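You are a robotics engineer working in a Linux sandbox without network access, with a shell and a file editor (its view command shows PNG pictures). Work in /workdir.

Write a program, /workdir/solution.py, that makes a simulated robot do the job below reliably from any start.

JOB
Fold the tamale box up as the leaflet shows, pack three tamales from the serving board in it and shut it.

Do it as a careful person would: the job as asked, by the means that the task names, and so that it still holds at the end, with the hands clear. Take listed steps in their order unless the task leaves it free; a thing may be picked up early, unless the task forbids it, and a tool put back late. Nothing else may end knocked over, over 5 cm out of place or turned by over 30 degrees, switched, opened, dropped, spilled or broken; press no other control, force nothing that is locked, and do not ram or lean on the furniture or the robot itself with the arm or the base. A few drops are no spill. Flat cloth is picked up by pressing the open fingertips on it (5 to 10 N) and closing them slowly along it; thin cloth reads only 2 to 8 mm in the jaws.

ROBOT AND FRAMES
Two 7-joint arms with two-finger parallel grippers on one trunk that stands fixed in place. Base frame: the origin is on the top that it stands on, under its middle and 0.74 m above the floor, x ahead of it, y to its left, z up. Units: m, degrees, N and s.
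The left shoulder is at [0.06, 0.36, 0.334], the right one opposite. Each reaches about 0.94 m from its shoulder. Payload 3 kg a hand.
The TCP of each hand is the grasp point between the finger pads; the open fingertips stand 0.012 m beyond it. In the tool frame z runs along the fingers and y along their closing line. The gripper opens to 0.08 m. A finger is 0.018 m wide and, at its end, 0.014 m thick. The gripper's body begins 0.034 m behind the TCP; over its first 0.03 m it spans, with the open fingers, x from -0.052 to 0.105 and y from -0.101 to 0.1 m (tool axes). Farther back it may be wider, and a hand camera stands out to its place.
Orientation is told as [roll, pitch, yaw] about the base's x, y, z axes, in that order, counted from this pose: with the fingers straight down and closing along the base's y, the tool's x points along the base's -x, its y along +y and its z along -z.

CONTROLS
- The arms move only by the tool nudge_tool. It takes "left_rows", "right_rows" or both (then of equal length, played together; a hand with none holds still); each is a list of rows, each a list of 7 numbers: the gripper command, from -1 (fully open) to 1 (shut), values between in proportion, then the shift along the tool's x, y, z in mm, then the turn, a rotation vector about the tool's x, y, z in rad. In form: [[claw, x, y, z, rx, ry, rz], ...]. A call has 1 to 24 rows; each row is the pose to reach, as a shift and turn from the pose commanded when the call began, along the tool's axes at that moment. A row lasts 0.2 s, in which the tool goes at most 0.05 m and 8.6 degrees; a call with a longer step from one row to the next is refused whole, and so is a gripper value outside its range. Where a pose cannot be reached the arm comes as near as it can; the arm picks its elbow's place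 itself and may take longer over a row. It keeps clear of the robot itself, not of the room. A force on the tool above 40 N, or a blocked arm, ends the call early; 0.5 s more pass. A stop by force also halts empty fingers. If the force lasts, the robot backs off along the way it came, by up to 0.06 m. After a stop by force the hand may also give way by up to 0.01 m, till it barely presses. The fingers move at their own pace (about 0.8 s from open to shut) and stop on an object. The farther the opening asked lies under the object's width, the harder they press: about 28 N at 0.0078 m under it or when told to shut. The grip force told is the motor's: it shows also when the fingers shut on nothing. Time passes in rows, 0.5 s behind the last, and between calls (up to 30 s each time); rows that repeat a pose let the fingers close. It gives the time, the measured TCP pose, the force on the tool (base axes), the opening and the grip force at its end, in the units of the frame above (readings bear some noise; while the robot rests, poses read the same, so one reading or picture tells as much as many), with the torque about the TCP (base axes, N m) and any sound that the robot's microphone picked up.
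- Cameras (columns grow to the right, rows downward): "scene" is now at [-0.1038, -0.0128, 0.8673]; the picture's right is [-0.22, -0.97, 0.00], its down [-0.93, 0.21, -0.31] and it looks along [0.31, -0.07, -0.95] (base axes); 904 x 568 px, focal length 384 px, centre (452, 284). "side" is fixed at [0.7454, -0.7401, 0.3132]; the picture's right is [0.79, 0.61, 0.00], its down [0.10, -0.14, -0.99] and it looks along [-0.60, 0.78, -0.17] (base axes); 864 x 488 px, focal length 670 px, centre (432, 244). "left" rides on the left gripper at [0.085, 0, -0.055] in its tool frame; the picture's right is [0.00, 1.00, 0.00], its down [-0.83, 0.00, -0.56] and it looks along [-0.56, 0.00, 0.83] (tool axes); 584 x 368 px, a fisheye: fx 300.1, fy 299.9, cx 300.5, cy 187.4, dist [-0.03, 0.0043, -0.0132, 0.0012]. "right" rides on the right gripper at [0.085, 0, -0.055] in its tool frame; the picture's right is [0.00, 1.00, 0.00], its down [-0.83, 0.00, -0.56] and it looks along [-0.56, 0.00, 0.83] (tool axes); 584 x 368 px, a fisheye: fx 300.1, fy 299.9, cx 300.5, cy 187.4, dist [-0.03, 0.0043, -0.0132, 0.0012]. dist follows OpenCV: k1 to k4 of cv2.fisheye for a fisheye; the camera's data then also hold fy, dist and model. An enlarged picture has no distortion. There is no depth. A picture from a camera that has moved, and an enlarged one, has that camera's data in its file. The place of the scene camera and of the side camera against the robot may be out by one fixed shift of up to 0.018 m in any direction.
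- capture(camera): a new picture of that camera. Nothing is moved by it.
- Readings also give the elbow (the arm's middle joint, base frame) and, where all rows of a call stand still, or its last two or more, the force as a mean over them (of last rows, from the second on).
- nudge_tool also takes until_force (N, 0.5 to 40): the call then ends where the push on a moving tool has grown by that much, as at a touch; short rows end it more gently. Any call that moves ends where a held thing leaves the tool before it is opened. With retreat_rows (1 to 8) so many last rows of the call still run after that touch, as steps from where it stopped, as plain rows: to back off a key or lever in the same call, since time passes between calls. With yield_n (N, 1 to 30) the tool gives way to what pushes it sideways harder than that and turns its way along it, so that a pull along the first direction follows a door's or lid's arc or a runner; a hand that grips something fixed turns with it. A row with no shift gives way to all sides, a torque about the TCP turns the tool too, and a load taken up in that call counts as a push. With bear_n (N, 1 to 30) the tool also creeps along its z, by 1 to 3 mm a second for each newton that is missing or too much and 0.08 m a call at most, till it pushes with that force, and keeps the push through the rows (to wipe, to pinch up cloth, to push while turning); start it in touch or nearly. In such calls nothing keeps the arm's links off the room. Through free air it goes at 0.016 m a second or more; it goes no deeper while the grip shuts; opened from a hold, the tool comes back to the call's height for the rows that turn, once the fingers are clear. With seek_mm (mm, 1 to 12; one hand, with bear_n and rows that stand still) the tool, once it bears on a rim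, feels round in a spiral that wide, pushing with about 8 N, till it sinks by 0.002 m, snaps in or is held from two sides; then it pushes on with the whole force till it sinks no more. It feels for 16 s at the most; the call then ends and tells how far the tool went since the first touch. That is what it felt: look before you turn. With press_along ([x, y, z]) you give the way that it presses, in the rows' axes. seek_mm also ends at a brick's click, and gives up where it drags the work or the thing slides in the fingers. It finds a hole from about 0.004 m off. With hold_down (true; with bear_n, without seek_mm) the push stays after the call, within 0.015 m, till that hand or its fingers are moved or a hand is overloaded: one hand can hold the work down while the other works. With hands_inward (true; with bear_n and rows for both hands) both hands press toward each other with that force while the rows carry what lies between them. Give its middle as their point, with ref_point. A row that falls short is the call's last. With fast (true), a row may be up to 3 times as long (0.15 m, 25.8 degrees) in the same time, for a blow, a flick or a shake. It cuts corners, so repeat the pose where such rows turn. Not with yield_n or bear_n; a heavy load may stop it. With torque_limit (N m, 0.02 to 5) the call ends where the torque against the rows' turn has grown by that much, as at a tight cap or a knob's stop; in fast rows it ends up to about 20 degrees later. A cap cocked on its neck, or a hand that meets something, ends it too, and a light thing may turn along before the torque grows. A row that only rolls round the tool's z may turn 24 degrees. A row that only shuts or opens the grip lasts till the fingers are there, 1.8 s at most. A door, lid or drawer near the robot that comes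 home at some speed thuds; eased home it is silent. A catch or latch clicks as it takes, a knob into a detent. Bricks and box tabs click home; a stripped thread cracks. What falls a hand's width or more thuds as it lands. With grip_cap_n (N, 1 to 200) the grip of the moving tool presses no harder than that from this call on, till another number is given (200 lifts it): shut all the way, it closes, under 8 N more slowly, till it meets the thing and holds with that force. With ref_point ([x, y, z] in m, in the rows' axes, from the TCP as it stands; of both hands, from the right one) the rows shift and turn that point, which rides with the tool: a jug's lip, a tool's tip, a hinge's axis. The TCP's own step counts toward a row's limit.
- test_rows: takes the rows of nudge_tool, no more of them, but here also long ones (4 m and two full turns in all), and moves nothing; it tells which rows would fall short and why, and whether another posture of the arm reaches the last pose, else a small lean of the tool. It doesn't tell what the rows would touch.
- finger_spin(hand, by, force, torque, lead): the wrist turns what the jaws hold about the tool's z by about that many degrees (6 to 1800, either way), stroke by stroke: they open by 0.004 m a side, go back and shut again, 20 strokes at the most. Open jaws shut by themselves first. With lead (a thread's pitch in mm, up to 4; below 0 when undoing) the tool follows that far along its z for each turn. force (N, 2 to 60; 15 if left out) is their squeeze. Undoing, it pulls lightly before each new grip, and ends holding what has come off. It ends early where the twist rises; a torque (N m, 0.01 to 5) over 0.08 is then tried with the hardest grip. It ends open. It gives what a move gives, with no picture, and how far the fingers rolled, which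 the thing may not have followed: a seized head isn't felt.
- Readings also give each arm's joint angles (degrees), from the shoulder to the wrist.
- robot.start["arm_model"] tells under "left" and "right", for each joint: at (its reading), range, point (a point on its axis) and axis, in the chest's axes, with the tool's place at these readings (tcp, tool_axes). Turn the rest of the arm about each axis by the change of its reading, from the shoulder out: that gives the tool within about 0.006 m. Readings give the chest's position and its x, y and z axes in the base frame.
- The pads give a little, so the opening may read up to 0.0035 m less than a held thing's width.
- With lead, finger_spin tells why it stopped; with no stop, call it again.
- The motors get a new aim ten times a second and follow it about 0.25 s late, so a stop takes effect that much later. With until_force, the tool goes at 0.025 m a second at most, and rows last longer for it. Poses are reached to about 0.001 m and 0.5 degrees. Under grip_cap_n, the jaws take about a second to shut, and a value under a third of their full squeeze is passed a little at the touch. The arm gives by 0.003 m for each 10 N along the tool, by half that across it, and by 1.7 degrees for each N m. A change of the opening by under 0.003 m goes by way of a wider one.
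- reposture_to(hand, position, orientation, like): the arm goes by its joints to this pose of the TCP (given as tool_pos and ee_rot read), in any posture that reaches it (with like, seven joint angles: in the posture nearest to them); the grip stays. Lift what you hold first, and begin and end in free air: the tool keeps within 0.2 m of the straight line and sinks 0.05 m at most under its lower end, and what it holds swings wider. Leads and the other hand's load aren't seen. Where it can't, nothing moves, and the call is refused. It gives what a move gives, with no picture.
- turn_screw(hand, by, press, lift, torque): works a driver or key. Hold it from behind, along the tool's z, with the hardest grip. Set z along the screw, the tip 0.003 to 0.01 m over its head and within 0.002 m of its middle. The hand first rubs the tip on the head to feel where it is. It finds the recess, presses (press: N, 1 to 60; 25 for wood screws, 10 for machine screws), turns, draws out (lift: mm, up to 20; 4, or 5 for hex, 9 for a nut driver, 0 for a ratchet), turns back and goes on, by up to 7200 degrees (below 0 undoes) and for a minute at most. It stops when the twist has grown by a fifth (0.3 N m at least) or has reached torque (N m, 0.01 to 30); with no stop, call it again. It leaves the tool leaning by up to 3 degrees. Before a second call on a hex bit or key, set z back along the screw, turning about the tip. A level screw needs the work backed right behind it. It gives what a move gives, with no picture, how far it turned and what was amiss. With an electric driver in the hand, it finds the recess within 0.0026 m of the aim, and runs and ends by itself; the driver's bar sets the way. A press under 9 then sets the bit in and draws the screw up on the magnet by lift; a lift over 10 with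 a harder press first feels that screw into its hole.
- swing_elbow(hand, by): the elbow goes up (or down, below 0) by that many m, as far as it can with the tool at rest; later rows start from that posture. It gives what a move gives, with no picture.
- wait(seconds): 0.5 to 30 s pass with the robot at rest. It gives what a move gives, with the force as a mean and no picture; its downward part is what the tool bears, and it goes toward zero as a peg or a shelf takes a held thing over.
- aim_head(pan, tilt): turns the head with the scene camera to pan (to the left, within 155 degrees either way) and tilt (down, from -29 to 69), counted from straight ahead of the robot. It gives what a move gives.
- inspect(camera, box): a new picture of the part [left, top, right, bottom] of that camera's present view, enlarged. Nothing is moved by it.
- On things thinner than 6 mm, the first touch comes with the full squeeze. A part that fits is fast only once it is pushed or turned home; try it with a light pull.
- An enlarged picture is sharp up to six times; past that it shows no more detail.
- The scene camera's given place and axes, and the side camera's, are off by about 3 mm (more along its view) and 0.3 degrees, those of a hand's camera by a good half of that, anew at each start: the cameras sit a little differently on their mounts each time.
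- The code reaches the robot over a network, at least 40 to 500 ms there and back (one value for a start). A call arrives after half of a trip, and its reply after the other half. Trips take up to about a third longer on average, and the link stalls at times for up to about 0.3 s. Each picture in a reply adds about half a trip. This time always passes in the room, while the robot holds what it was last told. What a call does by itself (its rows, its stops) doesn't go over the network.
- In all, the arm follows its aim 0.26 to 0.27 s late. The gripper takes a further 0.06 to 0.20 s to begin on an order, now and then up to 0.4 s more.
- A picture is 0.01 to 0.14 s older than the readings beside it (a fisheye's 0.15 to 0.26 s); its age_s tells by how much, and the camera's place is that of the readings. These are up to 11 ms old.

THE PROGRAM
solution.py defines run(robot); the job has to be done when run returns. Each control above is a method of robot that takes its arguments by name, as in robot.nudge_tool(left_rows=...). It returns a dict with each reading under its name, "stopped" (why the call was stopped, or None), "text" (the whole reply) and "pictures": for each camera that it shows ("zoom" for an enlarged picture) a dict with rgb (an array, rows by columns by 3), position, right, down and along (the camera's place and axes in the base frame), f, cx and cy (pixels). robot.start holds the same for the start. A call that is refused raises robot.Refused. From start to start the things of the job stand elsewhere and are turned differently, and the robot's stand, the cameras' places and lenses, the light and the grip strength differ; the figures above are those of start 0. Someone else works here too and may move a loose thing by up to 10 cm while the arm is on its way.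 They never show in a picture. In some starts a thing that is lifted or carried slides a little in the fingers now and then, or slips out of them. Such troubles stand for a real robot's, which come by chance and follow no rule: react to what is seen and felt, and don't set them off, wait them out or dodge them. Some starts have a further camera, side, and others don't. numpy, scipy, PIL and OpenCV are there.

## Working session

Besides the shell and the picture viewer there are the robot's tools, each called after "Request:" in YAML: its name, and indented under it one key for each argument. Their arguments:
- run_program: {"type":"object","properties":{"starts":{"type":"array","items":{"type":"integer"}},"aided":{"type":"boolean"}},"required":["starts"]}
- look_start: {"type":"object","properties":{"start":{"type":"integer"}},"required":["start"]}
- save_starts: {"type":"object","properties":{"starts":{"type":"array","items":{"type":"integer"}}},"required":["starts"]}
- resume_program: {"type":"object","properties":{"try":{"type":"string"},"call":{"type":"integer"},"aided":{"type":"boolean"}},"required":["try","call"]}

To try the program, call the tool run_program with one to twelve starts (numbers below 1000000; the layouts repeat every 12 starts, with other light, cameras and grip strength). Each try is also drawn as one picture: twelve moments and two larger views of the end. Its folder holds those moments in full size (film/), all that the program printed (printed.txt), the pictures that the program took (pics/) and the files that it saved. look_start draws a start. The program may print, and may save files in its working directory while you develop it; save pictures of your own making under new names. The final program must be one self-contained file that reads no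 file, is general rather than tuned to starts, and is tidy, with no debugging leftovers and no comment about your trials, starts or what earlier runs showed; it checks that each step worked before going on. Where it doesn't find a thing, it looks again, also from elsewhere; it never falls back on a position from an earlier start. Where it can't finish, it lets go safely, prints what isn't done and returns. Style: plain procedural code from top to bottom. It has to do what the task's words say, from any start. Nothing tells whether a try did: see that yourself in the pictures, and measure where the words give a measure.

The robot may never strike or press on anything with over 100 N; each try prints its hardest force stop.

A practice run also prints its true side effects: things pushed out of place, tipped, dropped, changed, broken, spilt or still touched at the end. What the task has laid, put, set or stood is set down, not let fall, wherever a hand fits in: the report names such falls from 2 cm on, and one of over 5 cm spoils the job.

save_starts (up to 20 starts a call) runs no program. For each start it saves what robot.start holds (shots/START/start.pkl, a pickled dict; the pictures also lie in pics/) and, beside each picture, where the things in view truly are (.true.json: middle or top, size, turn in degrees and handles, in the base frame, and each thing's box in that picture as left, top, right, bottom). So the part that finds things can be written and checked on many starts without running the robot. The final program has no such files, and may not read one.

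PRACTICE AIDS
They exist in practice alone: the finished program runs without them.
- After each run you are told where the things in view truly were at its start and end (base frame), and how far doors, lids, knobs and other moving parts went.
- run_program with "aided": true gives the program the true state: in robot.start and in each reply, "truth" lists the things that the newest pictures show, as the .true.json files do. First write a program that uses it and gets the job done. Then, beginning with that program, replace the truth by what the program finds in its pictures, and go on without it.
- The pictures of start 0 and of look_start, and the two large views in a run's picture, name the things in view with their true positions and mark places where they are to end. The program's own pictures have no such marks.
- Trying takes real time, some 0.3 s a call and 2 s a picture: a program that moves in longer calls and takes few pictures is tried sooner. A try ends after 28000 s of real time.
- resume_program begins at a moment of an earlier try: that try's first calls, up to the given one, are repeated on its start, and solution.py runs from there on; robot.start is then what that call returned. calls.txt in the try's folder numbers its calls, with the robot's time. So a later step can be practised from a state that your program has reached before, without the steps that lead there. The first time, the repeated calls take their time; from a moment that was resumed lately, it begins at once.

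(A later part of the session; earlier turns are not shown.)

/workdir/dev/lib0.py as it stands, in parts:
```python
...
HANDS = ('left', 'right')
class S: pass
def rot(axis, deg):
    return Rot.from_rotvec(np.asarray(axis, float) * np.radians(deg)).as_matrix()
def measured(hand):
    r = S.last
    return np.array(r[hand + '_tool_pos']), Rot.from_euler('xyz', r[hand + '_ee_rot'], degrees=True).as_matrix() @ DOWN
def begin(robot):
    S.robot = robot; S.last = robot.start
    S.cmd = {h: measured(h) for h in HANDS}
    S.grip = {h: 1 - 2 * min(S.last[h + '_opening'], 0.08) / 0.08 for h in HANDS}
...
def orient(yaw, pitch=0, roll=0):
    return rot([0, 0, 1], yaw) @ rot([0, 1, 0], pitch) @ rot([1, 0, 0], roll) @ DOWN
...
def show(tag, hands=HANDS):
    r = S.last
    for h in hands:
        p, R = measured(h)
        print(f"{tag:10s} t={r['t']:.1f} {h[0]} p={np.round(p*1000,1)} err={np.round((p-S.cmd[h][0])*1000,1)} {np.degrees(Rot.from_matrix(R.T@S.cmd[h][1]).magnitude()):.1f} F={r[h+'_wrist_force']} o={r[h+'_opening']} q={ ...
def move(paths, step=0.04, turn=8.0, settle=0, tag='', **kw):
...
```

View /workdir/runs/003_start8/film.png

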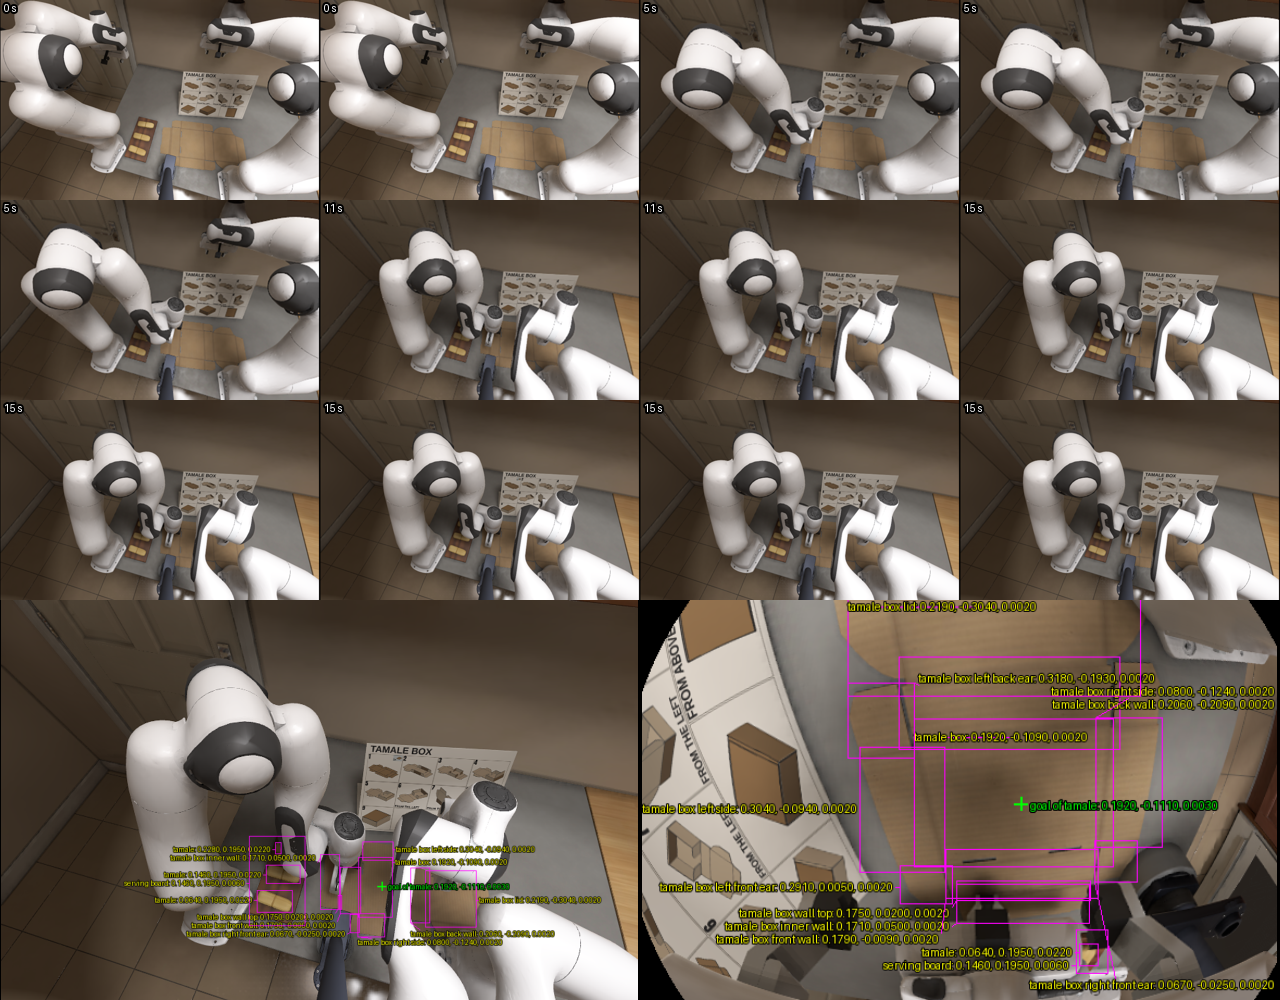

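```bash
cd /workdir; cat > dev/lib1.py <<'E'
def things(): return {t['name'].replace('tamale box ', ''): t for t in S.last.get('truth', [])}
def peek(*cams):
    out = {}
    for c in cams:
        try: r = S.robot.capture(camera=c)
        except S.robot.Refused: continue
        out.update({t['name'].replace('tamale box ', ''): t for t in r.get('truth', [])})
    b = out.get('tamale box', {})
    print('   PEEK', b.get('centre'), b.get('yaw'), b.get('tilt'), {k: v['now'] for k, v in out.items() if 'now' in v and abs(v['now']) > 0.5})
    return out
def truebox(o):
    b = o['tamale box']; yaw = b['yaw']
    S.c = np.array(b['centre'][:2] + [0.0]); S.yaw = yaw
def B(x, y, z):
    return S.c + rot([0, 0, 1], S.yaw) @ np.array([x, y, z]) / 1000
E
cat > dev/e2.py <<'E'
def run(robot):
    begin(robot); show('start')
    truebox(things())
    for pan,tilt in ((-60,69),(0,40),(0,69)):
        r=robot.aim_head(pan=pan,tilt=tilt); r=robot.capture(camera='scene'); c=r['pictures']['scene']; print(pan,tilt,c['position'],c['along'])
        if pan: robot.capture(camera='side')
    move({'left':[(np.array([0.45,0.3,0.3]),orient(-30),1)]})
    move({'right':[(np.array([0.35,-0.05,0.25]),orient(45),0),(B(20,0,100),orient(90+S.yaw),-1),(B(20,0,22),orient(90+S.yaw))]},tag='go')
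    move({'right':[(B(20,0,5),orient(90+S.yaw))]},tag='touch',until_force=8,step=0.002)
    z=measured('right')[0][2]
    S.c=np.array([0.18,0.07,0]); S.yaw=0
    p=B(20,0,z*1000)
    move({'right':[(p,orient(90))]},tag='drag',step=0.004,turn=1,bear_n=10)
    move({'right':[(B(20,0,60),orient(90))]},tag='up')
    truebox(peek('right'))
    move({'right':[(B(-20,-55,60),orient(90+S.yaw),1),(B(-20,-55,20),orient(90+S.yaw))]},tag='go',settle=2)
    move({'right':[(B(-20,-55,5),orient(90+S.yaw))]},tag='touch',until_force=3,step=0.002)
    move({'right':[S.cmd['right']]*3},tag='bear',bear_n=20,hold_down=True)
    R=orient(-90+S.yaw); Y=65
    move({'left':[(B(170,Y+30,200),R),(B(160,Y,20),R)]},tag='go',settle=2)
    move({'left':[(B(160,Y,5),R)]},tag='touch',until_force=2,step=0.002)
    z=S.cmd['left'][0][2]*1000+0.5
    move({'left':[(B(160,Y,z),R)]},settle=2)
    move({'left':[(B(145,Y,z),R)]},tag='edge',until_force=3,step=0.001)
    peek('left','side')
    x0=(rot([0,0,1],-S.yaw)@(S.cmd['left'][0]-S.c))[0]*1000
    print('x0',x0)
    def arc(a): return (B(x0-52.5*(1-np.cos(np.radians(a))),Y,z+50*np.sin(np.radians(a))),R)
    a0=0
    for a1 in (6,15,30,60,90):
        move({'left':[arc(a) for a in np.linspace(a0,a1,5)[1:]]},tag=f'arc{a1}',settle=3); show('',['right']); a0=a1
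        peek('side')
    move({'left':[(B(170,Y,60),R)]},tag='off',step=0.01,settle=2)
    peek('side','left')
    robot.wait(seconds=10)
    peek('side')
E
cat dev/lib0.py dev/lib1.py dev/e2.py > solution.py
```

```text
(no output)
```

Request:
run_program:
  starts: [0]
  aided: true

```text
start 0: the program ran to its end; ended at 69 s after 37 calls; force stops 0; side effects: tamale box is still touched; picture: runs/004_start0/film.png
truly, at the start (base frame, m): tamale box middle [0.153, 0.098, 0.002], turned -8.0 degrees; tamale middle [0.072, -0.195, 0.022], turned 5.0 degrees; tamale box inside top [0.153, 0.1, 0.003], turned -8.0 degrees; tamale middle [0.154, -0.195, 0.022], turned 0.0 degrees; tamale middle [0.236, -0.195, 0.022], turned -5.0 degrees; tamale box right side middle [0.265, 0.083, 0.002], turned to -0.0 degrees (shut 90.0, open 0.0); tamale box right back ear middle [0.278, 0.182, 0.002], turned to 0.0 degrees (shut 90.0, open 0.0)
truly, at the end (base frame, m): tamale box middle [0.168, 0.081, 0.002], turned -5.0 degrees; tamale middle [0.072, -0.195, 0.022], turned 5.0 degrees; tamale box inside top [0.168, 0.083, 0.003], turned -5.0 degrees; tamale middle [0.154, -0.195, 0.022], turned 0.0 degrees; tamale middle [0.236, -0.195, 0.022], turned -5.0 degrees; tamale box front wall middle [0.16, -0.02, 0.002], turned to 0.0 degrees (shut 90.0, open 0.0); tamale box wall top middle [0.158, -0.049, 0.002], turned to -0.0 degrees (shut 90.0, open 0.0); tamale box right back ear middle [0.289, 0.172, 0.002], turned to 0.1 degrees (shut 90.0, open 0.0); tamale box right side middle [0.281, 0.072, 0.002], turned to 0.0 degrees (shut 90.0, open 0.0); tamale box left front ear middle [0.048, -0.01, 0.002], turned to 0.0 degrees (shut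 90.0, open 0.0); tamale box inner wall middle [0.156, -0.079, 0.002], turned to -0.0 degrees (shut 90.0, open 0.0); tamale box left side middle [0.055, 0.09, 0.002], turned to 0.0 degrees (shut 90.0, open 0.0); tamale box right front ear middle [0.273, -0.028, 0.002], turned to 0.0 degrees (shut 90.0, open 0.0); tamale box back wall middle [0.176, 0.181, 0.002], turned to 0.0 degrees (shut 90.0, open 0.0); tamale box right lid wing middle [0.286, 0.272, 0.002], turned to 0.0 degrees (shut 90.0, open 0.0); tamale box left back ear middle [0.063, 0.19, 0.002], turned to 0.1 degrees (shut 90.0, open 0.0)
truly, parts that move: tamale box right side turns from 90 (shut) to 0 (open) degrees: -0 at the start, -0 to 3.3 on the way, 0 at the end; tamale box right back ear turns from 90 (shut) to 0 (open) degrees: 0 at the start, 0 to 0.1 on the way, 0.1 at the end; tamale box right lid wing turns from 90 (shut) to 0 (open) degrees: 0 at the start, 0 to 0 on the way, 0 at the end; tamale box lid turns from 90 (shut) to 0 (open) degrees: 0 at the start, 0 to 0 on the way, -0 at the end; tamale box lid flap turns from 90 (shut) to 0 (open) degrees: 0 at the start, 0 to 0 on the way, 0 at the end; tamale box back wall turns from 90 (shut) to 0 (open) degrees: -0 at the start, -0 to -0 on the way, 0 at the end; tamale box front wall turns from 90 (shut) to 0 (open) degrees: -0 at the start, -0 to -0 on the way, 0 at the end; tamale box left side turns from 90 (shut) to 0 (open) degrees: -0 at the start, -0 to -0 on the way, 0 at the end
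] err=[ 1.1 -2.3 -2.4] 0.2 F=[0.5, -0.9, -0.1] o=0.0 q=[39, 18, 0, 160, -1, 1, -54] 
touch      t=33.8 l p=[333.7 127.9  12.3] err=[ 0.6 -2.9  7.3] 0.2 F=[-0.5, 0.1, 1.5] o=0.0 q=[39, 20, 0, 159, -1, 0, -53] stopped in row 5 (left hand): the force on the tool changed by as much as was asked; the commanded pose now lies on the row's line, as far along as the tool got
           t=35.4 l p=[333.5 131.3  12.4] err=[ 0.4  0.5 -0.4] 0.2 F=[-0.4, -0.5, -0.6] o=0.0 q=[38, 19, 0, 160, -1, 0, -54] 
edge       t=38.3 l p=[325.7 132.   13.5] err=[ 7.6 -0.1  0.7] 0.2 F=[1.3, 1.4, 0.0] o=0.0 q=[39, 19, 0, 161, -1, 0, -53] stopped in row 10 (left hand): the force on the tool changed by as much as was asked; the commanded pose now lies on the row's line, as far along as the tool got
   PEEK [0.168, 0.08, 0.002] -5.0 0 {}
x0 152.56780526619005
arc6       t=41.7 l p=[325.3 132.   16.8] err=[-0.1  0.5 -1.2] 0.3 F=[2.2, 0.6, 0.3] o=0.0 q=[41, 18, 0, 161, -1, 0, -53] 
           t=41.7 r p=[143.9  25.6  15.4] err=[0.  0.3 0.3] 0.1 F=[-0.3, -3.7, 19.3] o=0.0 q=[52, 23, 16, 150, -43, 9, 25] 
   PEEK [0.168, 0.08, 0.002] -5.0 0 {'right side': 3.3}
arc15      t=44.4 l p=[323.9 132.2  24.5] err=[ 0.   0.6 -1.2] 0.3 F=[-0.3, 0.3, -0.6] o=0.0 q=[41, 16, 0, 162, -1, 1, -53] 
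           t=44.4 r p=[143.8  25.8  15.4] err=[-0.1  0.5  0.3] 0.2 F=[-0.1, -2.6, 18.3] o=0.0 q=[52, 23, 16, 150, -43, 9, 25] 
   PEEK [0.168, 0.081, 0.002] -5.0 0 {}
arc30      t=47.3 l p=[318.9 132.   37.1] err=[ 0.3 -0.1 -0.7] 0.3 F=[0.1, -0.7, -1.2] o=0.0 q=[41, 13, 0, 163, -1, 3, -52] 
           t=47.3 r p=[143.9  25.9  15.4] err=[0.  0.6 0.3] 0.2 F=[-0.2, -3.6, 18.5] o=0.0 q=[52, 23, 16, 150, -43, 9, 25] 
   PEEK [0.168, 0.081, 0.002] -5.0 0 {}
arc60      t=50.1 l p=[299.5 133.1  55.7] err=[-0.  -0.6 -0.4] 0.3 F=[-0.7, 0.6, 0.1] o=0.0 q=[43, 7, 0, 166, -1, 6, -50] 
           t=50.1 r p=[143.9  25.9  15.4] err=[0.  0.6 0.3] 0.1 F=[-1.1, -3.2, 18.6] o=0.0 q=[52, 23, 16, 150, -43, 9, 25] 
   PEEK [0.168, 0.081, 0.002] -5.0 0 {}
arc90      t=52.9 l p=[274.3 136.4  62.3] err=[ 0.9  0.4 -0.5] 0.3 F=[0.6, -0.2, -0.5] o=0.0 q=[45, 3, 0, 170, -1, 5, -47] 
           t=52.9 r p=[143.9  26.   15.4] err=[0.  0.7 0.3] 0.1 F=[0.3, -1.5, 18.5] o=0.0 q=[52, 23, 16, 150, -43, 9, 25] 
   PEEK [0.168, 0.081, 0.002] -5.0 0 {}
off        t=56.1 l p=[343.  128.5  58.6] err=[-0.  -1.4 -1.4] 0.3 F=[0.7, 0.4, 0.0] o=0.0 q=[39, 9, 0, 160, -1, 9, -54] 
   PEEK [0.168, 0.081, 0.002] -5.0 0 {}
   PEEK [0.168, 0.081, 0.002] -5.0 0 {}
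```

```bash
cd /workdir; head -20 runs/004_start0/printed.txt | cut -c1-220; ls runs/004_start0/pics | grep png | tr '\n' ' '
cat > dev/mont.py <<'E'
import sys
from PIL import Image
def mont(files,cols=2,w=None,out='/tmp/m.png'):
    ims=[Image.open(f).convert('RGB') for f in files]
    w=w or max(i.width for i in ims)
    ims=[i.resize((w,int(i.height*w/i.width)),Image.LANCZOS) for i in ims]
    h=max(i.height for i in ims); rows=(len(ims)+cols-1)//cols
    W=Image.new('RGB',(w*cols,h*rows))
    for k,i in enumerate(ims): W.paste(i,((k%cols)*w,(k//cols)*h))
    W.save(out)
if __name__=='__main__': mont(sys.argv[3:],int(sys.argv[1]),int(sys.argv[2]))
E

```

```text
start      t=0.0 l p=[603.7  63.8 280. ] err=[0. 0. 0.] 0.0 F=[-0.4, 1.5, 0.5] o=0.0799 q=[23, 15, 6, 106, -1, 58, 29] 
start      t=0.0 r p=[ 505.  -383.8  264.6] err=[0. 0. 0.] 0.0 F=[0.3, 0.1, 0.3] o=0.0802 q=[-4, -12, 0, 143, 0, 49, -3] 
-60 69 [-0.1289 -0.054   0.8704] [ 0.1806 -0.3134 -0.9323]
0 40 [-6.120e-02 -1.000e-04  9.118e-01] [ 0.7663 -0.0013 -0.6424]
0 69 [-9.740e-02 -1.000e-04  8.705e-01] [ 3.639e-01 -6.000e-04 -9.314e-01]
           t=12.1 l p=[450.2 299.  296.5] err=[ 0.2 -1.  -3.5] 0.2 F=[0.2, 0.2, 0.6] o=0.0 q=[13, -24, -4, 149, -2, 54, -19] 
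go         t=16.8 r p=[173.8  98.4  22.4] err=[1.  3.2 0.4] 0.1 F=[0.6, 0.5, 1.2] o=0.0802 q=[49, 28, 21, 138, -34, 17, 19] 
touch      t=18.9 r p=[173.6  95.6  15.4] err=[ 0.8  0.4 10.4] 0.1 F=[-0.6, -0.5, 0.9] o=0.0802 q=[50, 29, 19, 138, -35, 16, 20] stopped in row 6 (right hand): the force on the tool changed by as much as was asked; the c
drag       t=21.7 r p=[199.1  71.7  15.3] err=[-0.9  1.7 -0.1] 0.5 F=[-2.3, 2.1, 9.5] o=0.0797 q=[44, 28, 20, 141, -39, 14, 10] 
up         t=23.0 r p=[201.   68.   56.8] err=[ 1.  -2.  -3.2] 0.4 F=[0.1, 0.2, -0.8] o=0.08 q=[37, 21, 28, 144, -31, 20, 4] 
   PEEK [0.168, 0.08, 0.002] -5.0 0 {}
go         t=25.4 r p=[143.7  25.1  16. ] err=[ 0.4 -1.9 -4. ] 0.6 F=[0.4, 1.0, 0.5] o=0.0 q=[51, 23, 16, 150, -43, 9, 24] 
touch      t=26.7 r p=[143.9  25.1  15.3] err=[ 0.6 -1.9 10.3] 0.6 F=[0.2, -0.3, 0.3] o=0.0 q=[51, 23, 16, 150, -43, 9, 24] stopped in row 2 (right hand): the force on the tool changed by as much as was asked; the comman
bear       t=27.8 r p=[143.9  25.3  15.1] err=[ 0.   0.2 -0.2] 0.2 F=[-0.4, -4.1, 15.4] o=0.0 q=[52, 23, 16, 150, -43, 9, 25] 
go         t=31.9 l p=[334.2 128.5  17.6] err=[ 1.1 -2.3 -2.4] 0.2 F=[0.5, -0.9, -0.1] o=0.0 q=[39, 18, 0, 160, -1, 1, -54] 
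touch      t=33.8 l p=[333.7 127.9  12.3] err=[ 0.6 -2.9  7.3] 0.2 F=[-0.5, 0.1, 1.5] o=0.0 q=[39, 20, 0, 159, -1, 0, -53] stopped in row 5 (left hand): the force on the tool changed by as much as was asked; the commande
           t=35.4 l p=[333.5 131.3  12.4] err=[ 0.4  0.5 -0.4] 0.2 F=[-0.4, -0.5, -0.6] o=0.0 q=[38, 19, 0, 160, -1, 0, -54] 
edge       t=38.3 l p=[325.7 132.   13.5] err=[ 7.6 -0.1  0.7] 0.2 F=[1.3, 1.4, 0.0] o=0.0 q=[39, 19, 0, 161, -1, 0, -53] stopped in row 10 (left hand): the force on the tool changed by as much as was asked; the commande
   PEEK [0.168, 0.08, 0.002] -5.0 0 {}
x0 152.56780526619005
000_left.png 000_right.png 000_scene.png 000_side.png 002_scene.png 003_side.png 005_scene.png 007_scene.png 015_right.png 025_left.png 026_side.png 028_side.png 031_side.png 033_side.png 036_side.png 038_side.png 041_side.png 042_left.png 045_side.png 
```

```bash
cd /workdir/runs/004_start0/pics; python3 ../../../dev/mont.py 2 800 003_side.png 026_side.png 025_left.png 015_right.png
```

```text
(no output)
```

View /tmp/m.png

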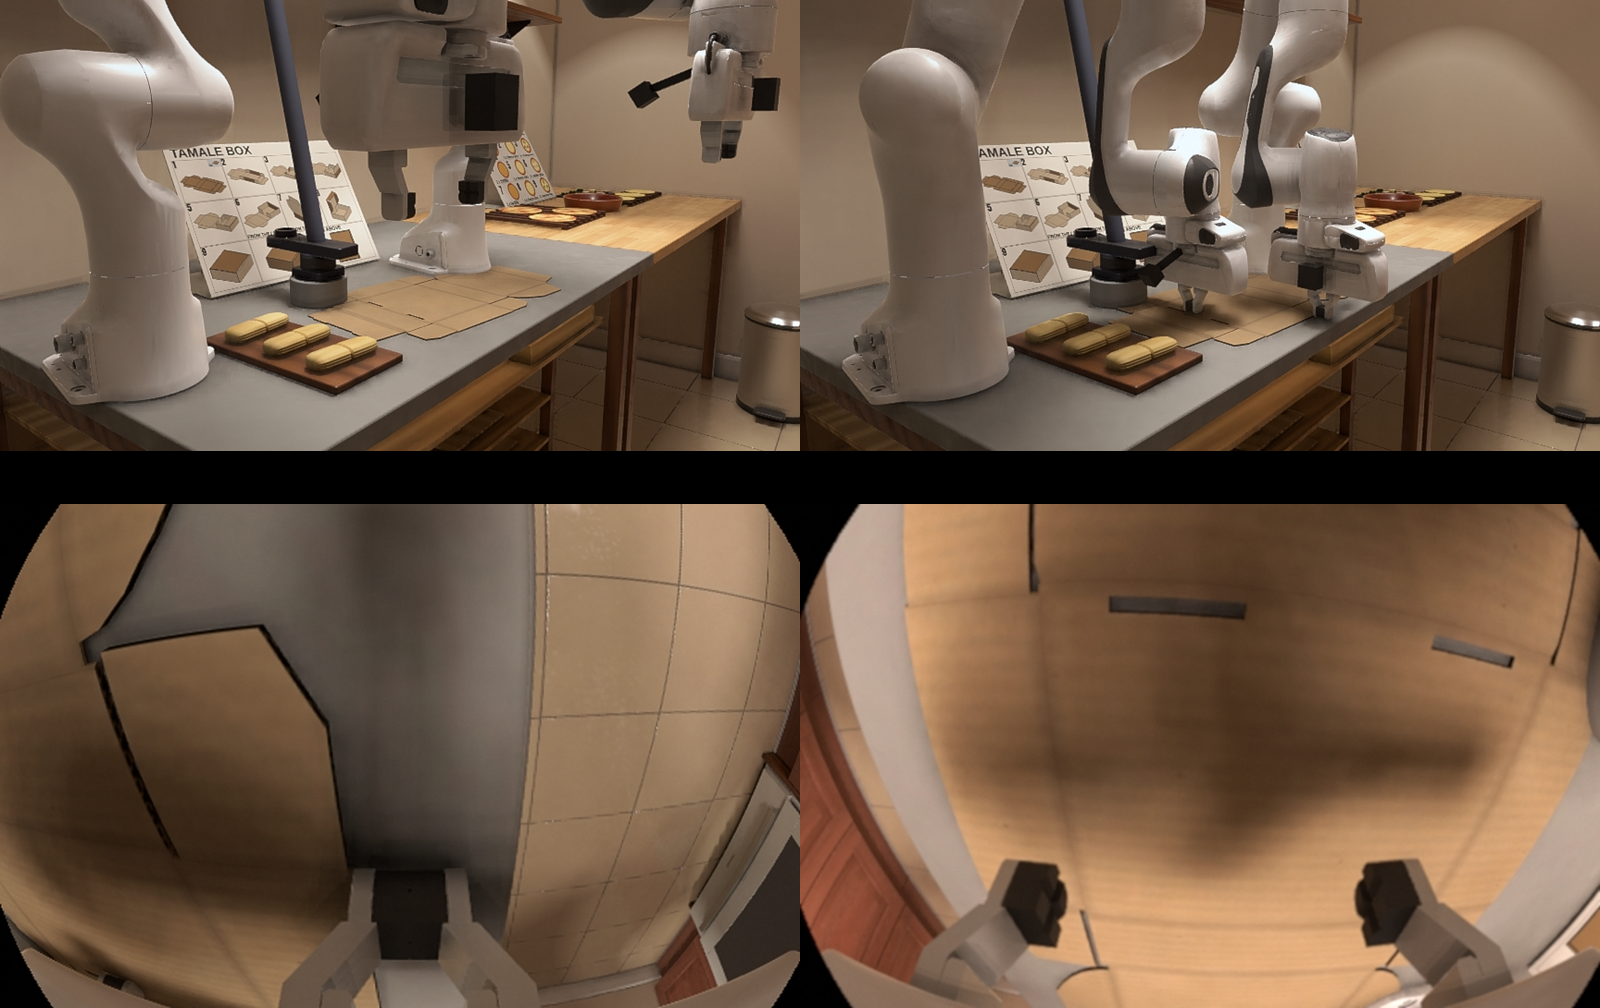

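```bash
cd /workdir; sed -i "s/r\['stopped'\] or '')/(r['stopped'] or '')[:(40 if 'as much as was asked' in (r['stopped'] or '') else 300)])/" dev/lib0.py
cat >> dev/lib1.py <<'E'
def wait(s=0.5, tag='wait', hands=HANDS):
    S.last = S.robot.wait(seconds=s); show(tag, hands)
E
cat > dev/e3.py <<'E'
def run(robot):
    begin(robot)
    truebox(things())
    move({'left':[(np.array([0.45,0.3,0.3]),orient(-30),1)]})
    for i in range(3): wait(0.5,hands=['left'])
    move({'left':[(np.array([0.45,0.3,0.2]),orient(-30),1)]})
    for i in range(2): wait(0.5,hands=['left'])
    move({'left':[(np.array([0.45,0.2,0.2]),orient(-30),1)]},settle=3)
    for i in range(2): wait(0.5,hands=['left'])
    move({'left':[(np.array([0.45,0.3,0.3]),orient(-30),1)]},settle=3)
    for i in range(1): wait(0.5,hands=['left'])
    move({'right':[(np.array([0.35,-0.05,0.25]),orient(45),0),(B(0,-50,100),orient(90+S.yaw),1),(B(0,-50,22),orient(90+S.yaw))]},tag='go')
    wait(1,hands=['right'])
    move({'right':[(B(0,-50,5),orient(90+S.yaw))]},tag='touch',until_force=3,step=0.002)
    z=measured('right')[0][2]*1000
    move({'right':[S.cmd['right']]*3},tag='bear',bear_n=20,hold_down=True)
    R=orient(-90+S.yaw); Y=65
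    move({'left':[(B(170,Y+30,200),R),(B(160,Y,20),R)]},tag='go',settle=2)
    move({'left':[(B(160,Y,5),R)]},tag='touch',until_force=2,step=0.002)
    z=S.cmd['left'][0][2]*1000+0.2
    move({'left':[(B(160,Y,z),R)]},settle=2); wait(2)
    move({'left':[(B(145,Y,z),R)]},tag='edge',until_force=6,step=0.001); wait(2)
    x0=(rot([0,0,1],-S.yaw)@(S.cmd['left'][0]-S.c))[0]*1000
    print('x0',x0)
    def arc(a): return (B(x0-0.5-54*(1-np.cos(np.radians(a))),Y,z+50*np.sin(np.radians(a))),R)
    a0=0
    for a1 in (4,8,12,16,20,30,60,90):
        move({'left':[arc(a) for a in np.linspace(a0,a1,5)[1:]]},tag=f'arc{a1}',settle=8); a0=a1
        peek('side')
    move({'left':[(B(170,Y,60),R)]},tag='off',step=0.01,settle=2)
    peek('side','left')
    robot.wait(seconds=10)
    peek('side')
E
cat dev/lib0.py dev/lib1.py dev/e3.py > solution.py
```

```text
(no output)
```

Request:
run_program:
  starts: [0]
  aided: true

```text
start 0: the program ran to its end; ended at 91 s after 43 calls; force stops 1, the hardest at 40 N; side effects: tamale box is still touched; picture: runs/005_start0/film.png
truly, at the start (base frame, m): tamale box middle [0.153, 0.098, 0.002], turned -8.0 degrees; tamale middle [0.072, -0.195, 0.022], turned 5.0 degrees; tamale box inside top [0.153, 0.1, 0.003], turned -8.0 degrees; tamale middle [0.154, -0.195, 0.022], turned 0.0 degrees; tamale middle [0.236, -0.195, 0.022], turned -5.0 degrees; tamale box right side middle [0.265, 0.083, 0.002], turned to -0.0 degrees (shut 90.0, open 0.0); tamale box right back ear middle [0.278, 0.182, 0.002], turned to 0.0 degrees (shut 90.0, open 0.0)
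truly, at the end (base frame, m): tamale box middle [0.149, 0.099, 0.002], turned -8.0 degrees; tamale middle [0.072, -0.195, 0.022], turned 5.0 degrees; tamale box inside top [0.149, 0.1, 0.003], turned -8.0 degrees; tamale middle [0.154, -0.195, 0.022], turned 0.0 degrees; tamale middle [0.236, -0.195, 0.022], turned -5.0 degrees; tamale box front wall middle [0.135, -0.001, 0.002], turned to 0.0 degrees (shut 90.0, open 0.0); tamale box wall top middle [0.132, -0.031, 0.002], turned to -0.0 degrees (shut 90.0, open 0.0); tamale box right back ear middle [0.274, 0.183, 0.002], turned to 0.0 degrees (shut 90.0, open 0.0); tamale box right side middle [0.261, 0.084, 0.002], turned to 0.5 degrees (shut 90.0, open 0.0); tamale box inner wall middle [0.128, -0.06, 0.002], turned to -0.0 degrees (shut 90.0, open 0.0); tamale box right front ear middle [0.248, -0.015, 0.002], turned to 0.0 degrees (shut 90.0, open 0.0); tamale box left side middle [0.036, 0.113, 0.002], turned to 0.0 degrees (shut 90.0, open 0.0); tamale box left front ear middle [0.023, 0.014, 0.002], turned to 0.0 degrees (shut 90.0, open 0.0); tamale box back wall middle [0.162, 0.199, 0.002], turned to 0.0 degrees (shut 90.0, open 0.0); tamale box right lid wing middle [0.276, 0.283, 0.002], turned to 0.0 degrees (shut 90.0, open 0.0); tamale box left back ear middle [0.05, 0.213, 0.002], turned to 0.0 degrees (shut 90.0, open 0.0)
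truly, parts that move: tamale box right side turns from 90 (shut) to 0 (open) degrees: -0 at the start, -0 to 0.5 on the way, 0.5 at the end; tamale box right back ear turns from 90 (shut) to 0 (open) degrees: 0 at the start, 0 to 0 on the way, 0 at the end; tamale box right lid wing turns from 90 (shut) to 0 (open) degrees: 0 at the start, 0 to 0 on the way, 0 at the end; tamale box lid turns from 90 (shut) to 0 (open) degrees: 0 at the start, 0 to 0 on the way, 0 at the end; tamale box lid flap turns from 90 (shut) to 0 (open) degrees: 0 at the start, 0 to 0 on the way, 0 at the end; tamale box back wall turns from 90 (shut) to 0 (open) degrees: -0 at the start, -0 to -0 on the way, 0 at the end; tamale box left lid wing turns from 90 (shut) to 0 (open) degrees: 0 at the start, 0 to 0 on the way, 0 at the end; tamale box right front ear turns from 90 (shut) to 0 (open) degrees: -0 at the start, -0 to -0 on the way, 0 at the end
-56] 
wait       t=40.2 l p=[321.1 140.1  12.7] err=[0.6 0.  0.1] 0.1 F=[-0.7, -0.7, 0.1] o=0.0 q=[40, 19, 0, 162, -1, -1, -56] 
wait       t=40.2 r p=[145.7  49.4  15.1] err=[0.1 0.3 0. ] 0.1 F=[-1.4, -4.8, 21.2] o=0.0 q=[53, 25, 16, 147, -40, 10, 26] 
edge       t=43.4 l p=[312.8 141.3  12.6] err=[ 7.2 -0.9  0. ] 0.1 F=[0.1, 0.9, 1.1] o=0.0 q=[41, 18, 0, 163, -1, -2, -55] stopped in row 12 (left hand): the force
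wait       t=44.6 l p=[312.9 141.   12.9] err=[ 0.1 -0.3  0.3] 0.1 F=[0.7, 0.7, -0.6] o=0.0 q=[40, 18, 0, 163, -1, -2, -55] stopped (left hand): the force on the tool passed its limit at 40 N (the readings are from after the stop); the commanded pose is now the measured one
wait       t=44.6 r p=[145.8  49.4  15.4] err=[0.2 0.3 0.3] 0.1 F=[0.0, -0.4, 1.0] o=0.0 q=[53, 25, 17, 147, -39, 11, 25] stopped (left hand): the force on the tool passed its limit at 40 N (the readings are from after the stop); the commanded pose is now the measured one
x0 152.2186421133321
arc4       t=47.9 l p=[311.8 141.5  15.6] err=[-0.4  0.2 -0.5] 0.1 F=[0.7, 0.2, 1.0] o=0.0 q=[41, 18, 0, 164, -1, -2, -55] 
   PEEK [0.149, 0.099, 0.002] -8.0 0 {}
arc8       t=51.7 l p=[312.  141.5  19.1] err=[ 0.2  0.2 -0.5] 0.1 F=[0.6, -0.5, 0.6] o=0.0 q=[41, 17, 0, 164, -1, -1, -55] 
   PEEK [0.149, 0.099, 0.002] -8.0 0 {}
arc12      t=55.5 l p=[311.8 141.9  23.2] err=[0.7 0.5 0.2] 0.1 F=[-0.3, 0.2, 0.7] o=0.0 q=[40, 16, 0, 164, -1, 0, -55] 
   PEEK [0.149, 0.099, 0.002] -8.0 0 {}
arc16      t=59.2 l p=[310.8 141.8  26.5] err=[0.6 0.3 0.1] 0.1 F=[-0.8, -0.6, 0.0] o=0.0 q=[40, 15, 0, 164, -1, 0, -55] 
   PEEK [0.149, 0.099, 0.002] -8.0 0 {}
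arc20      t=63.0 l p=[309.4 142.2  29.5] err=[ 0.3  0.5 -0.2] 0.1 F=[-0.4, -0.1, 0.5] o=0.0 q=[41, 14, 0, 165, -1, 0, -55] 
   PEEK [0.149, 0.099, 0.002] -8.0 0 {}
arc30      t=66.8 l p=[305.5 142.   36.4] err=[ 0.4 -0.3 -1.2] 0.1 F=[0.2, -0.3, -0.7] o=0.0 q=[41, 12, 0, 166, -1, 1, -55] 
   PEEK [0.149, 0.099, 0.002] -8.0 0 {}
arc60      t=70.6 l p=[285.6 144.7  55. ] err=[ 0.  -0.3 -0.9] 0.1 F=[0.0, 0.3, 0.1] o=0.0 q=[43, 6, 0, 170, -1, 3, -53] 
   PEEK [0.149, 0.099, 0.002] -8.0 0 {}
arc90      t=74.6 l p=[258.1 147.9  62.9] err=[-0.7 -0.9  0.3] 0.1 F=[-0.1, -1.0, -0.3] o=0.0 q=[17, 2, 25, 173, -14, 4, -41] 
   PEEK [0.149, 0.099, 0.002] -8.0 0 {}
off        t=78.0 l p=[330.7 138.8  60.3] err=[0.3 0.1 0.3] 0.1 F=[-0.3, 0.6, 0.8] o=0.0 q=[14, 8, 19, 163, -19, 8, -44] 
   PEEK [0.149, 0.099, 0.002] -7.0 0 {}
   PEEK [0.149, 0.099, 0.002] -8.0 0 {}
```

```bash
cd /workdir; head -24 runs/005*/printed.txt | cut -c1-120
```

```text
           t=3.2 l p=[450.6 298.5 296.7] err=[ 0.6 -1.5 -3.3] 0.1 F=[0.4, 0.5, -0.6] o=0.0 q=[13, -24, -4, 149, -2, 55, 
wait       t=4.5 l p=[450.5 298.2 296.6] err=[ 0.5 -1.8 -3.4] 0.1 F=[0.5, -0.4, 0.6] o=0.0 q=[13, -24, -4, 149, -2, 55, 
wait       t=5.9 l p=[450.5 298.2 296.6] err=[ 0.5 -1.8 -3.4] 0.1 F=[-0.3, -0.1, 0.1] o=0.0 q=[13, -24, -4, 149, -2, 55,
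wait       t=7.2 l p=[450.5 298.2 296.6] err=[ 0.5 -1.8 -3.4] 0.1 F=[0.0, -0.2, 0.0] o=0.0 q=[13, -24, -4, 149, -2, 55, 
           t=8.8 l p=[450.8 299.2 197.7] err=[ 0.8 -0.8 -2.3] 0.2 F=[0.0, 0.1, 0.6] o=0.0 q=[13, -13, -4, 155, -1, 37, -
wait       t=10.1 l p=[450.7 299.3 197.9] err=[ 0.7 -0.7 -2.1] 0.1 F=[-0.6, 0.9, 0.2] o=0.0 q=[13, -13, -4, 155, -1, 37,
wait       t=11.4 l p=[450.6 299.3 197.9] err=[ 0.6 -0.7 -2.1] 0.1 F=[0.3, -0.3, 0.0] o=0.0 q=[13, -13, -4, 155, -1, 37,
           t=13.6 l p=[449.7 199.5 200.1] err=[-0.3 -0.5  0.1] 0.1 F=[0.3, 0.1, -0.2] o=0.0 q=[19, -9, 3, 151, 0, 38, -8
wait       t=14.9 l p=[449.7 199.6 200.1] err=[-0.3 -0.4  0.1] 0.1 F=[-0.7, -0.2, -0.4] o=0.0 q=[19, -9, 3, 151, 0, 38, 
wait       t=16.2 l p=[449.7 199.6 200.1] err=[-0.3 -0.4  0.1] 0.1 F=[-0.6, -0.3, 0.4] o=0.0 q=[19, -9, 3, 151, 0, 38, -
           t=18.5 l p=[449.7 298.6 299.3] err=[-0.3 -1.4 -0.7] 0.1 F=[0.9, 0.2, 0.1] o=0.0 q=[13, -24, -4, 149, -2, 55, 
wait       t=19.9 l p=[449.7 298.6 299.3] err=[-0.3 -1.4 -0.7] 0.1 F=[0.3, -0.7, 0.4] o=0.0 q=[13, -24, -4, 149, -2, 55,
go         t=24.5 r p=[143.2  48.9  21.9] err=[-2.8  0.4 -0.1] 0.2 F=[-0.6, 0.1, 0.9] o=0.0 q=[51, 23, 18, 147, -38, 11,
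wait       t=26.4 r p=[144.   48.7  21.8] err=[-2.   0.2 -0.2] 0.1 F=[0.8, 0.2, -0.1] o=0.0 q=[52, 23, 18, 147, -38, 11,
touch      t=28.4 r p=[145.6  48.9  15.4] err=[-0.4  0.4 10.4] 0.1 F=[-0.1, -0.2, 0.4] o=0.0 q=[53, 25, 17, 147, -39, 11
bear       t=29.9 r p=[145.6  49.1  15.1] err=[ 0.   0.2 -0.3] 0.1 F=[-0.7, -6.7, 21.4] o=0.0 q=[53, 25, 16, 147, -40, 1
go         t=33.9 l p=[320.9 139.   20. ] err=[ 0.4 -1.1  0. ] 0.1 F=[1.0, 0.0, 0.4] o=0.0 q=[40, 17, 0, 162, -1, 0, -56
touch      t=35.9 l p=[319.2 139.1  12.4] err=[-1.3 -1.   7.4] 0.1 F=[-0.2, 0.4, 1.0] o=0.0 q=[40, 19, 0, 162, -1, -1, -
           t=37.4 l p=[321.1 140.2  12.7] err=[0.6 0.1 0.1] 0.1 F=[0.3, -1.0, -0.3] o=0.0 q=[40, 19, 0, 162, -1, -1, -56
wait       t=40.2 l p=[321.1 140.1  12.7] err=[0.6 0.  0.1] 0.1 F=[-0.7, -0.7, 0.1] o=0.0 q=[40, 19, 0, 162, -1, -1, -56
wait       t=40.2 r p=[145.7  49.4  15.1] err=[0.1 0.3 0. ] 0.1 F=[-1.4, -4.8, 21.2] o=0.0 q=[53, 25, 16, 147, -40, 10, 
edge       t=43.4 l p=[312.8 141.3  12.6] err=[ 7.2 -0.9  0. ] 0.1 F=[0.1, 0.9, 1.1] o=0.0 q=[41, 18, 0, 163, -1, -2, -5
wait       t=44.6 l p=[312.9 141.   12.9] err=[ 0.1 -0.3  0.3] 0.1 F=[0.7, 0.7, -0.6] o=0.0 q=[40, 18, 0, 163, -1, -2, -
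wait       t=44.6 r p=[145.8  49.4  15.4] err=[0.2 0.3 0.3] 0.1 F=[0.0, -0.4, 1.0] o=0.0 q=[53, 25, 17, 147, -39, 11, 25
```

```bash
cd /workdir; sed -n 16,24p runs/005*/calls.txt
cat > dev/e4.py <<'E'
def run(robot):
    begin(robot); S.c=np.array([0.153,0.098,0]); S.yaw=-8
    R=orient(-90+S.yaw); Y=65; z=12.6
    move({'left':[(B(155,Y,z),R)]},settle=4,step=0.002)
    for x in np.arange(153.5,150.4,-0.5):
        move({'left':[(B(x,Y,z),R)]},tag=f'x{x}',settle=6); show('',['right'])
    peek('side')
    def arc(a): return (B(x-54*(1-np.cos(np.radians(a))),Y,z+50*np.sin(np.radians(a))),R)
    a0=0
    for a1 in (4,8,12,16,20,30,60,90):
        move({'left':[arc(a) for a in np.linspace(a0,a1,5)[1:]]},tag=f'arc{a1}',settle=8); a0=a1
        peek('side')
    move({'left':[(B(170,Y,60),R)]},tag='off',step=0.01,settle=2)
    peek('side')
    robot.wait(seconds=10)
    peek('side')
E
cat dev/lib0.py dev/lib1.py dev/e4.py > solution.py
```

```text
16 29.9 s nudge_tool
17 33.9 s nudge_tool
18 35.9 s nudge_tool
19 37.4 s nudge_tool
20 40.2 s wait
21 43.4 s nudge_tool
22 44.6 s wait
23 47.9 s nudge_tool
24 48.2 s capture
```

Request:
resume_program:
  try: "005_start0"
  call: 20
  aided: true

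```text
start 0: the program ran to its end; ended at 104 s after 29 calls; force stops 0; side effects: tamale box is still touched; picture: runs/006_start0/film.png
truly, at the start (base frame, m): tamale box middle [0.153, 0.098, 0.002], turned -8.0 degrees; tamale middle [0.072, -0.195, 0.022], turned 5.0 degrees; tamale box inside top [0.153, 0.1, 0.003], turned -8.0 degrees; tamale middle [0.154, -0.195, 0.022], turned 0.0 degrees; tamale middle [0.236, -0.195, 0.022], turned -5.0 degrees; tamale box right side middle [0.265, 0.083, 0.002], turned to -0.0 degrees (shut 90.0, open 0.0); tamale box right back ear middle [0.278, 0.182, 0.002], turned to 0.0 degrees (shut 90.0, open 0.0)
truly, at the end (base frame, m): tamale box middle [0.152, 0.1, 0.002], turned -7.0 degrees; tamale middle [0.072, -0.195, 0.022], turned 5.0 degrees; tamale box inside top [0.152, 0.101, 0.003], turned -7.0 degrees; tamale middle [0.154, -0.195, 0.022], turned 0.0 degrees; tamale middle [0.236, -0.195, 0.022], turned -5.0 degrees; tamale box front wall middle [0.139, 0.0, 0.002], turned to 0.0 degrees (shut 90.0, open 0.0); tamale box wall top middle [0.135, -0.03, 0.002], turned to -0.0 degrees (shut 90.0, open 0.0); tamale box right back ear middle [0.277, 0.184, 0.002], turned to 0.0 degrees (shut 90.0, open 0.0); tamale box right side middle [0.264, 0.085, 0.002], turned to 0.0 degrees (shut 90.0, open 0.0); tamale box inner wall middle [0.132, -0.059, 0.002], turned to -0.0 degrees (shut 90.0, open 0.0); tamale box right front ear middle [0.251, -0.014, 0.002], turned to 0.0 degrees (shut 90.0, open 0.0); tamale box left front ear middle [0.027, 0.015, 0.002], turned to 0.0 degrees (shut 90.0, open 0.0); tamale box left side middle [0.04, 0.114, 0.002], turned to 0.0 degrees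 (shut 90.0, open 0.0); tamale box back wall middle [0.165, 0.2, 0.002], turned to 0.0 degrees (shut 90.0, open 0.0); tamale box right lid wing middle [0.279, 0.284, 0.002], turned to 0.0 degrees (shut 90.0, open 0.0); tamale box left back ear middle [0.053, 0.213, 0.002], turned to 0.0 degrees (shut 90.0, open 0.0)
truly, parts that move: tamale box right side turns from 90 (shut) to 0 (open) degrees: -0 at the start, -0 to 13.3 on the way, 0 at the end; tamale box right back ear turns from 90 (shut) to 0 (open) degrees: 0 at the start, 0 to 0 on the way, 0 at the end; tamale box right lid wing turns from 90 (shut) to 0 (open) degrees: 0 at the start, 0 to 0 on the way, 0 at the end; tamale box lid turns from 90 (shut) to 0 (open) degrees: 0 at the start, 0 to 0 on the way, -0 at the end; tamale box lid flap turns from 90 (shut) to 0 (open) degrees: 0 at the start, 0 to 0 on the way, 0 at the end; tamale box back wall turns from 90 (shut) to 0 (open) degrees: -0 at the start, -0 to -0 on the way, 0 at the end; tamale box left lid wing turns from 90 (shut) to 0 (open) degrees: 0 at the start, 0 to 0 on the way, 0 at the end; tamale box right front ear turns from 90 (shut) to 0 (open) degrees: -0 at the start, -0 to -0 on the way, 0 at the end
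0, 163, 0, -2, -56] 
           t=50.6 r p=[146.1  49.2  15.2] err=[0.  0.2 0. ] 0.1 F=[-0.8, -5.0, 20.2] o=0.0 q=[53, 25, 16, 147, -39, 11, 25] 
x151.5     t=52.9 l p=[312.7 141.4  12.5] err=[ 0.6  0.1 -0.1] 0.1 F=[2.7, 0.3, 0.0] o=0.0 q=[40, 18, 0, 163, 0, -2, -56] 
           t=52.9 r p=[146.1  49.3  15.2] err=[0.  0.3 0. ] 0.1 F=[-1.4, -4.5, 20.0] o=0.0 q=[53, 25, 16, 147, -39, 11, 25] 
x151.0     t=55.1 l p=[312.4 141.4  12.7] err=[0.8 0.  0.1] 0.1 F=[6.5, 1.9, -0.4] o=0.0 q=[41, 18, 0, 163, 0, -2, -56] 
           t=55.1 r p=[146.1  49.3  15.2] err=[0.  0.3 0. ] 0.1 F=[-1.3, -4.3, 20.5] o=0.0 q=[53, 25, 16, 147, -39, 11, 25] 
x150.5     t=57.4 l p=[312.3 141.4  12.3] err=[ 1.2 -0.  -0.3] 0.1 F=[6.9, 2.0, 1.6] o=0.0 q=[41, 18, 0, 163, 0, -2, -56] 
           t=57.4 r p=[146.   49.3  15.2] err=[-0.1  0.3  0. ] 0.1 F=[-1.4, -4.0, 20.6] o=0.0 q=[53, 25, 16, 147, -39, 11, 25] 
   PEEK [0.153, 0.099, 0.002] -8.0 0 {}
arc4       t=61.2 l p=[312.1 141.6  15.9] err=[ 1.1  0.2 -0.2] 0.1 F=[5.8, 2.8, -0.5] o=0.0 q=[41, 17, 0, 164, 0, -1, -56] 
   PEEK [0.153, 0.099, 0.002] -8.0 0 {'right side': 3.9}
arc8       t=65.0 l p=[311.6 141.9  19.4] err=[ 1.   0.4 -0.2] 0.2 F=[5.1, 0.3, -2.0] o=0.0 q=[41, 17, 0, 164, 0, -1, -56] 
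   PEEK [0.152, 0.099, 0.002] -8.0 0 {'right side': 7.5}
arc12      t=68.8 l p=[310.7 142.1  22.3] err=[ 0.8  0.5 -0.7] 0.2 F=[6.3, 3.1, -2.1] o=0.0 q=[41, 16, 0, 164, 0, 0, -56] 
   PEEK [0.152, 0.099, 0.002] -8.0 0 {'right side': 10.7}
arc16      t=72.7 l p=[309.8 142.6  25. ] err=[ 0.8  0.9 -1.4] 0.2 F=[4.7, 2.0, -2.6] o=0.0 q=[41, 15, 0, 165, 0, 0, -56] 
   PEEK [0.152, 0.099, 0.002] -7.0 0 {'right side': 13.2}
arc20      t=76.5 l p=[307.1 141.5  29.2] err=[-0.8 -0.4 -0.5] 0.2 F=[-0.7, 0.2, 0.8] o=0.0 q=[41, 14, 0, 165, 0, 0, -56] 
   PEEK [0.152, 0.1, 0.002] -7.0 0 {}
arc30      t=80.2 l p=[303.1 142.5  36.9] err=[-0.8  0.1 -0.7] 0.2 F=[0.2, 0.9, 0.1] o=0.0 q=[41, 12, 0, 166, 0, 1, -55] 
   PEEK [0.152, 0.1, 0.002] -7.0 0 {}
arc60      t=84.0 l p=[283.3 144.9  56.1] err=[-1.  -0.3  0.2] 0.2 F=[0.2, 0.2, -0.4] o=0.0 q=[43, 5, 0, 170, 0, 4, -53] 
   PEEK [0.152, 0.1, 0.002] -7.0 0 {}
arc90      t=88.5 l p=[256.4 149.   62.4] err=[-1.2  0.1 -0.2] 0.2 F=[-0.7, 0.6, 0.1] o=0.0 q=[3, 2, 36, 173, -20, 4, -36] 
   PEEK [0.152, 0.1, 0.002] -7.0 0 {}
off        t=91.9 l p=[330.2 139.5  59.7] err=[-0.2  0.8 -0.3] 0.2 F=[0.6, -0.2, -0.5] o=0.0 q=[3, 9, 28, 162, -28, 10, -38] 
   PEEK [0.152, 0.1, 0.002] -7.0 0 {}
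   PEEK [0.152, 0.1, 0.002] -7.0 0 {}
```

```bash
cd /workdir; cat > dev/e5.py <<'E'
def run(robot):
    begin(robot); truebox(things())
    move({'left':[(np.array([0.45,0.3,0.3]),orient(-60),1),(np.array([0.45,0.25,0.25]),orient(-180))]})
    move({'right':[(np.array([0.35,-0.05,0.25]),orient(0),-1),(B(10,0,100),orient(S.yaw),-1),(B(10,0,22),orient(S.yaw))]},tag='go',settle=3)
    move({'right':[(B(10,0,5),orient(S.yaw))]},tag='touch',until_force=3,step=0.002)
    move({'right':[S.cmd['right']]*3},tag='bear',bear_n=10,hold_down=True)
    z=measured('right')[0][2]*1000
    S.c=np.array([0.185,0.09,0]); S.yaw=0
    move({'right':[(B(10,0,z),orient(0))]},tag='drag',step=0.003,turn=1,bear_n=10,settle=3)
    move({'right':[(B(10,0,40),orient(0))]},tag='up')
    truebox(peek('right'))
    move({'right':[(B(-50,0,30),orient(S.yaw)),(B(-50,0,20),orient(S.yaw))]},tag='go',settle=3)
    move({'right':[(B(-50,0,5),orient(S.yaw))]},tag='touch',until_force=3,step=0.002)
    move({'right':[S.cmd['right']]*3},tag='bear',bear_n=28,hold_down=True)
    R=orient(-180+S.yaw); Y=0; z=12.7
    move({'left':[(B(190,Y+30,200),R),(B(155,Y,20),R)]},tag='go',settle=3)
    move({'left':[(B(155,Y,z),R)]},settle=4,step=0.002)
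    for x in np.arange(149,143,-0.75):
        r=move({'left':[(B(x,Y,z),R)]},tag=f'x{x}',settle=4)
        if r['left_wrist_force'][0]>8: break
    def arc(a): return (B(x-53*(1-np.cos(np.radians(a))),Y,z+50*np.sin(np.radians(a))),R)
    a0=0
    for a1 in (5,10,15,20,30,45,60,90):
        move({'left':[arc(a) for a in np.linspace(a0,a1,5)[1:]]},tag=f'arc{a1}',settle=8); a0=a1
        peek('side')
    move({'left':[(B(170,Y,60),R)]},tag='off',step=0.01,settle=2)
    peek('side')
    robot.wait(seconds=10)
    peek('side')
E
cat dev/lib0.py dev/lib1.py dev/e5.py > solution.py
```

```text
(no output)
```

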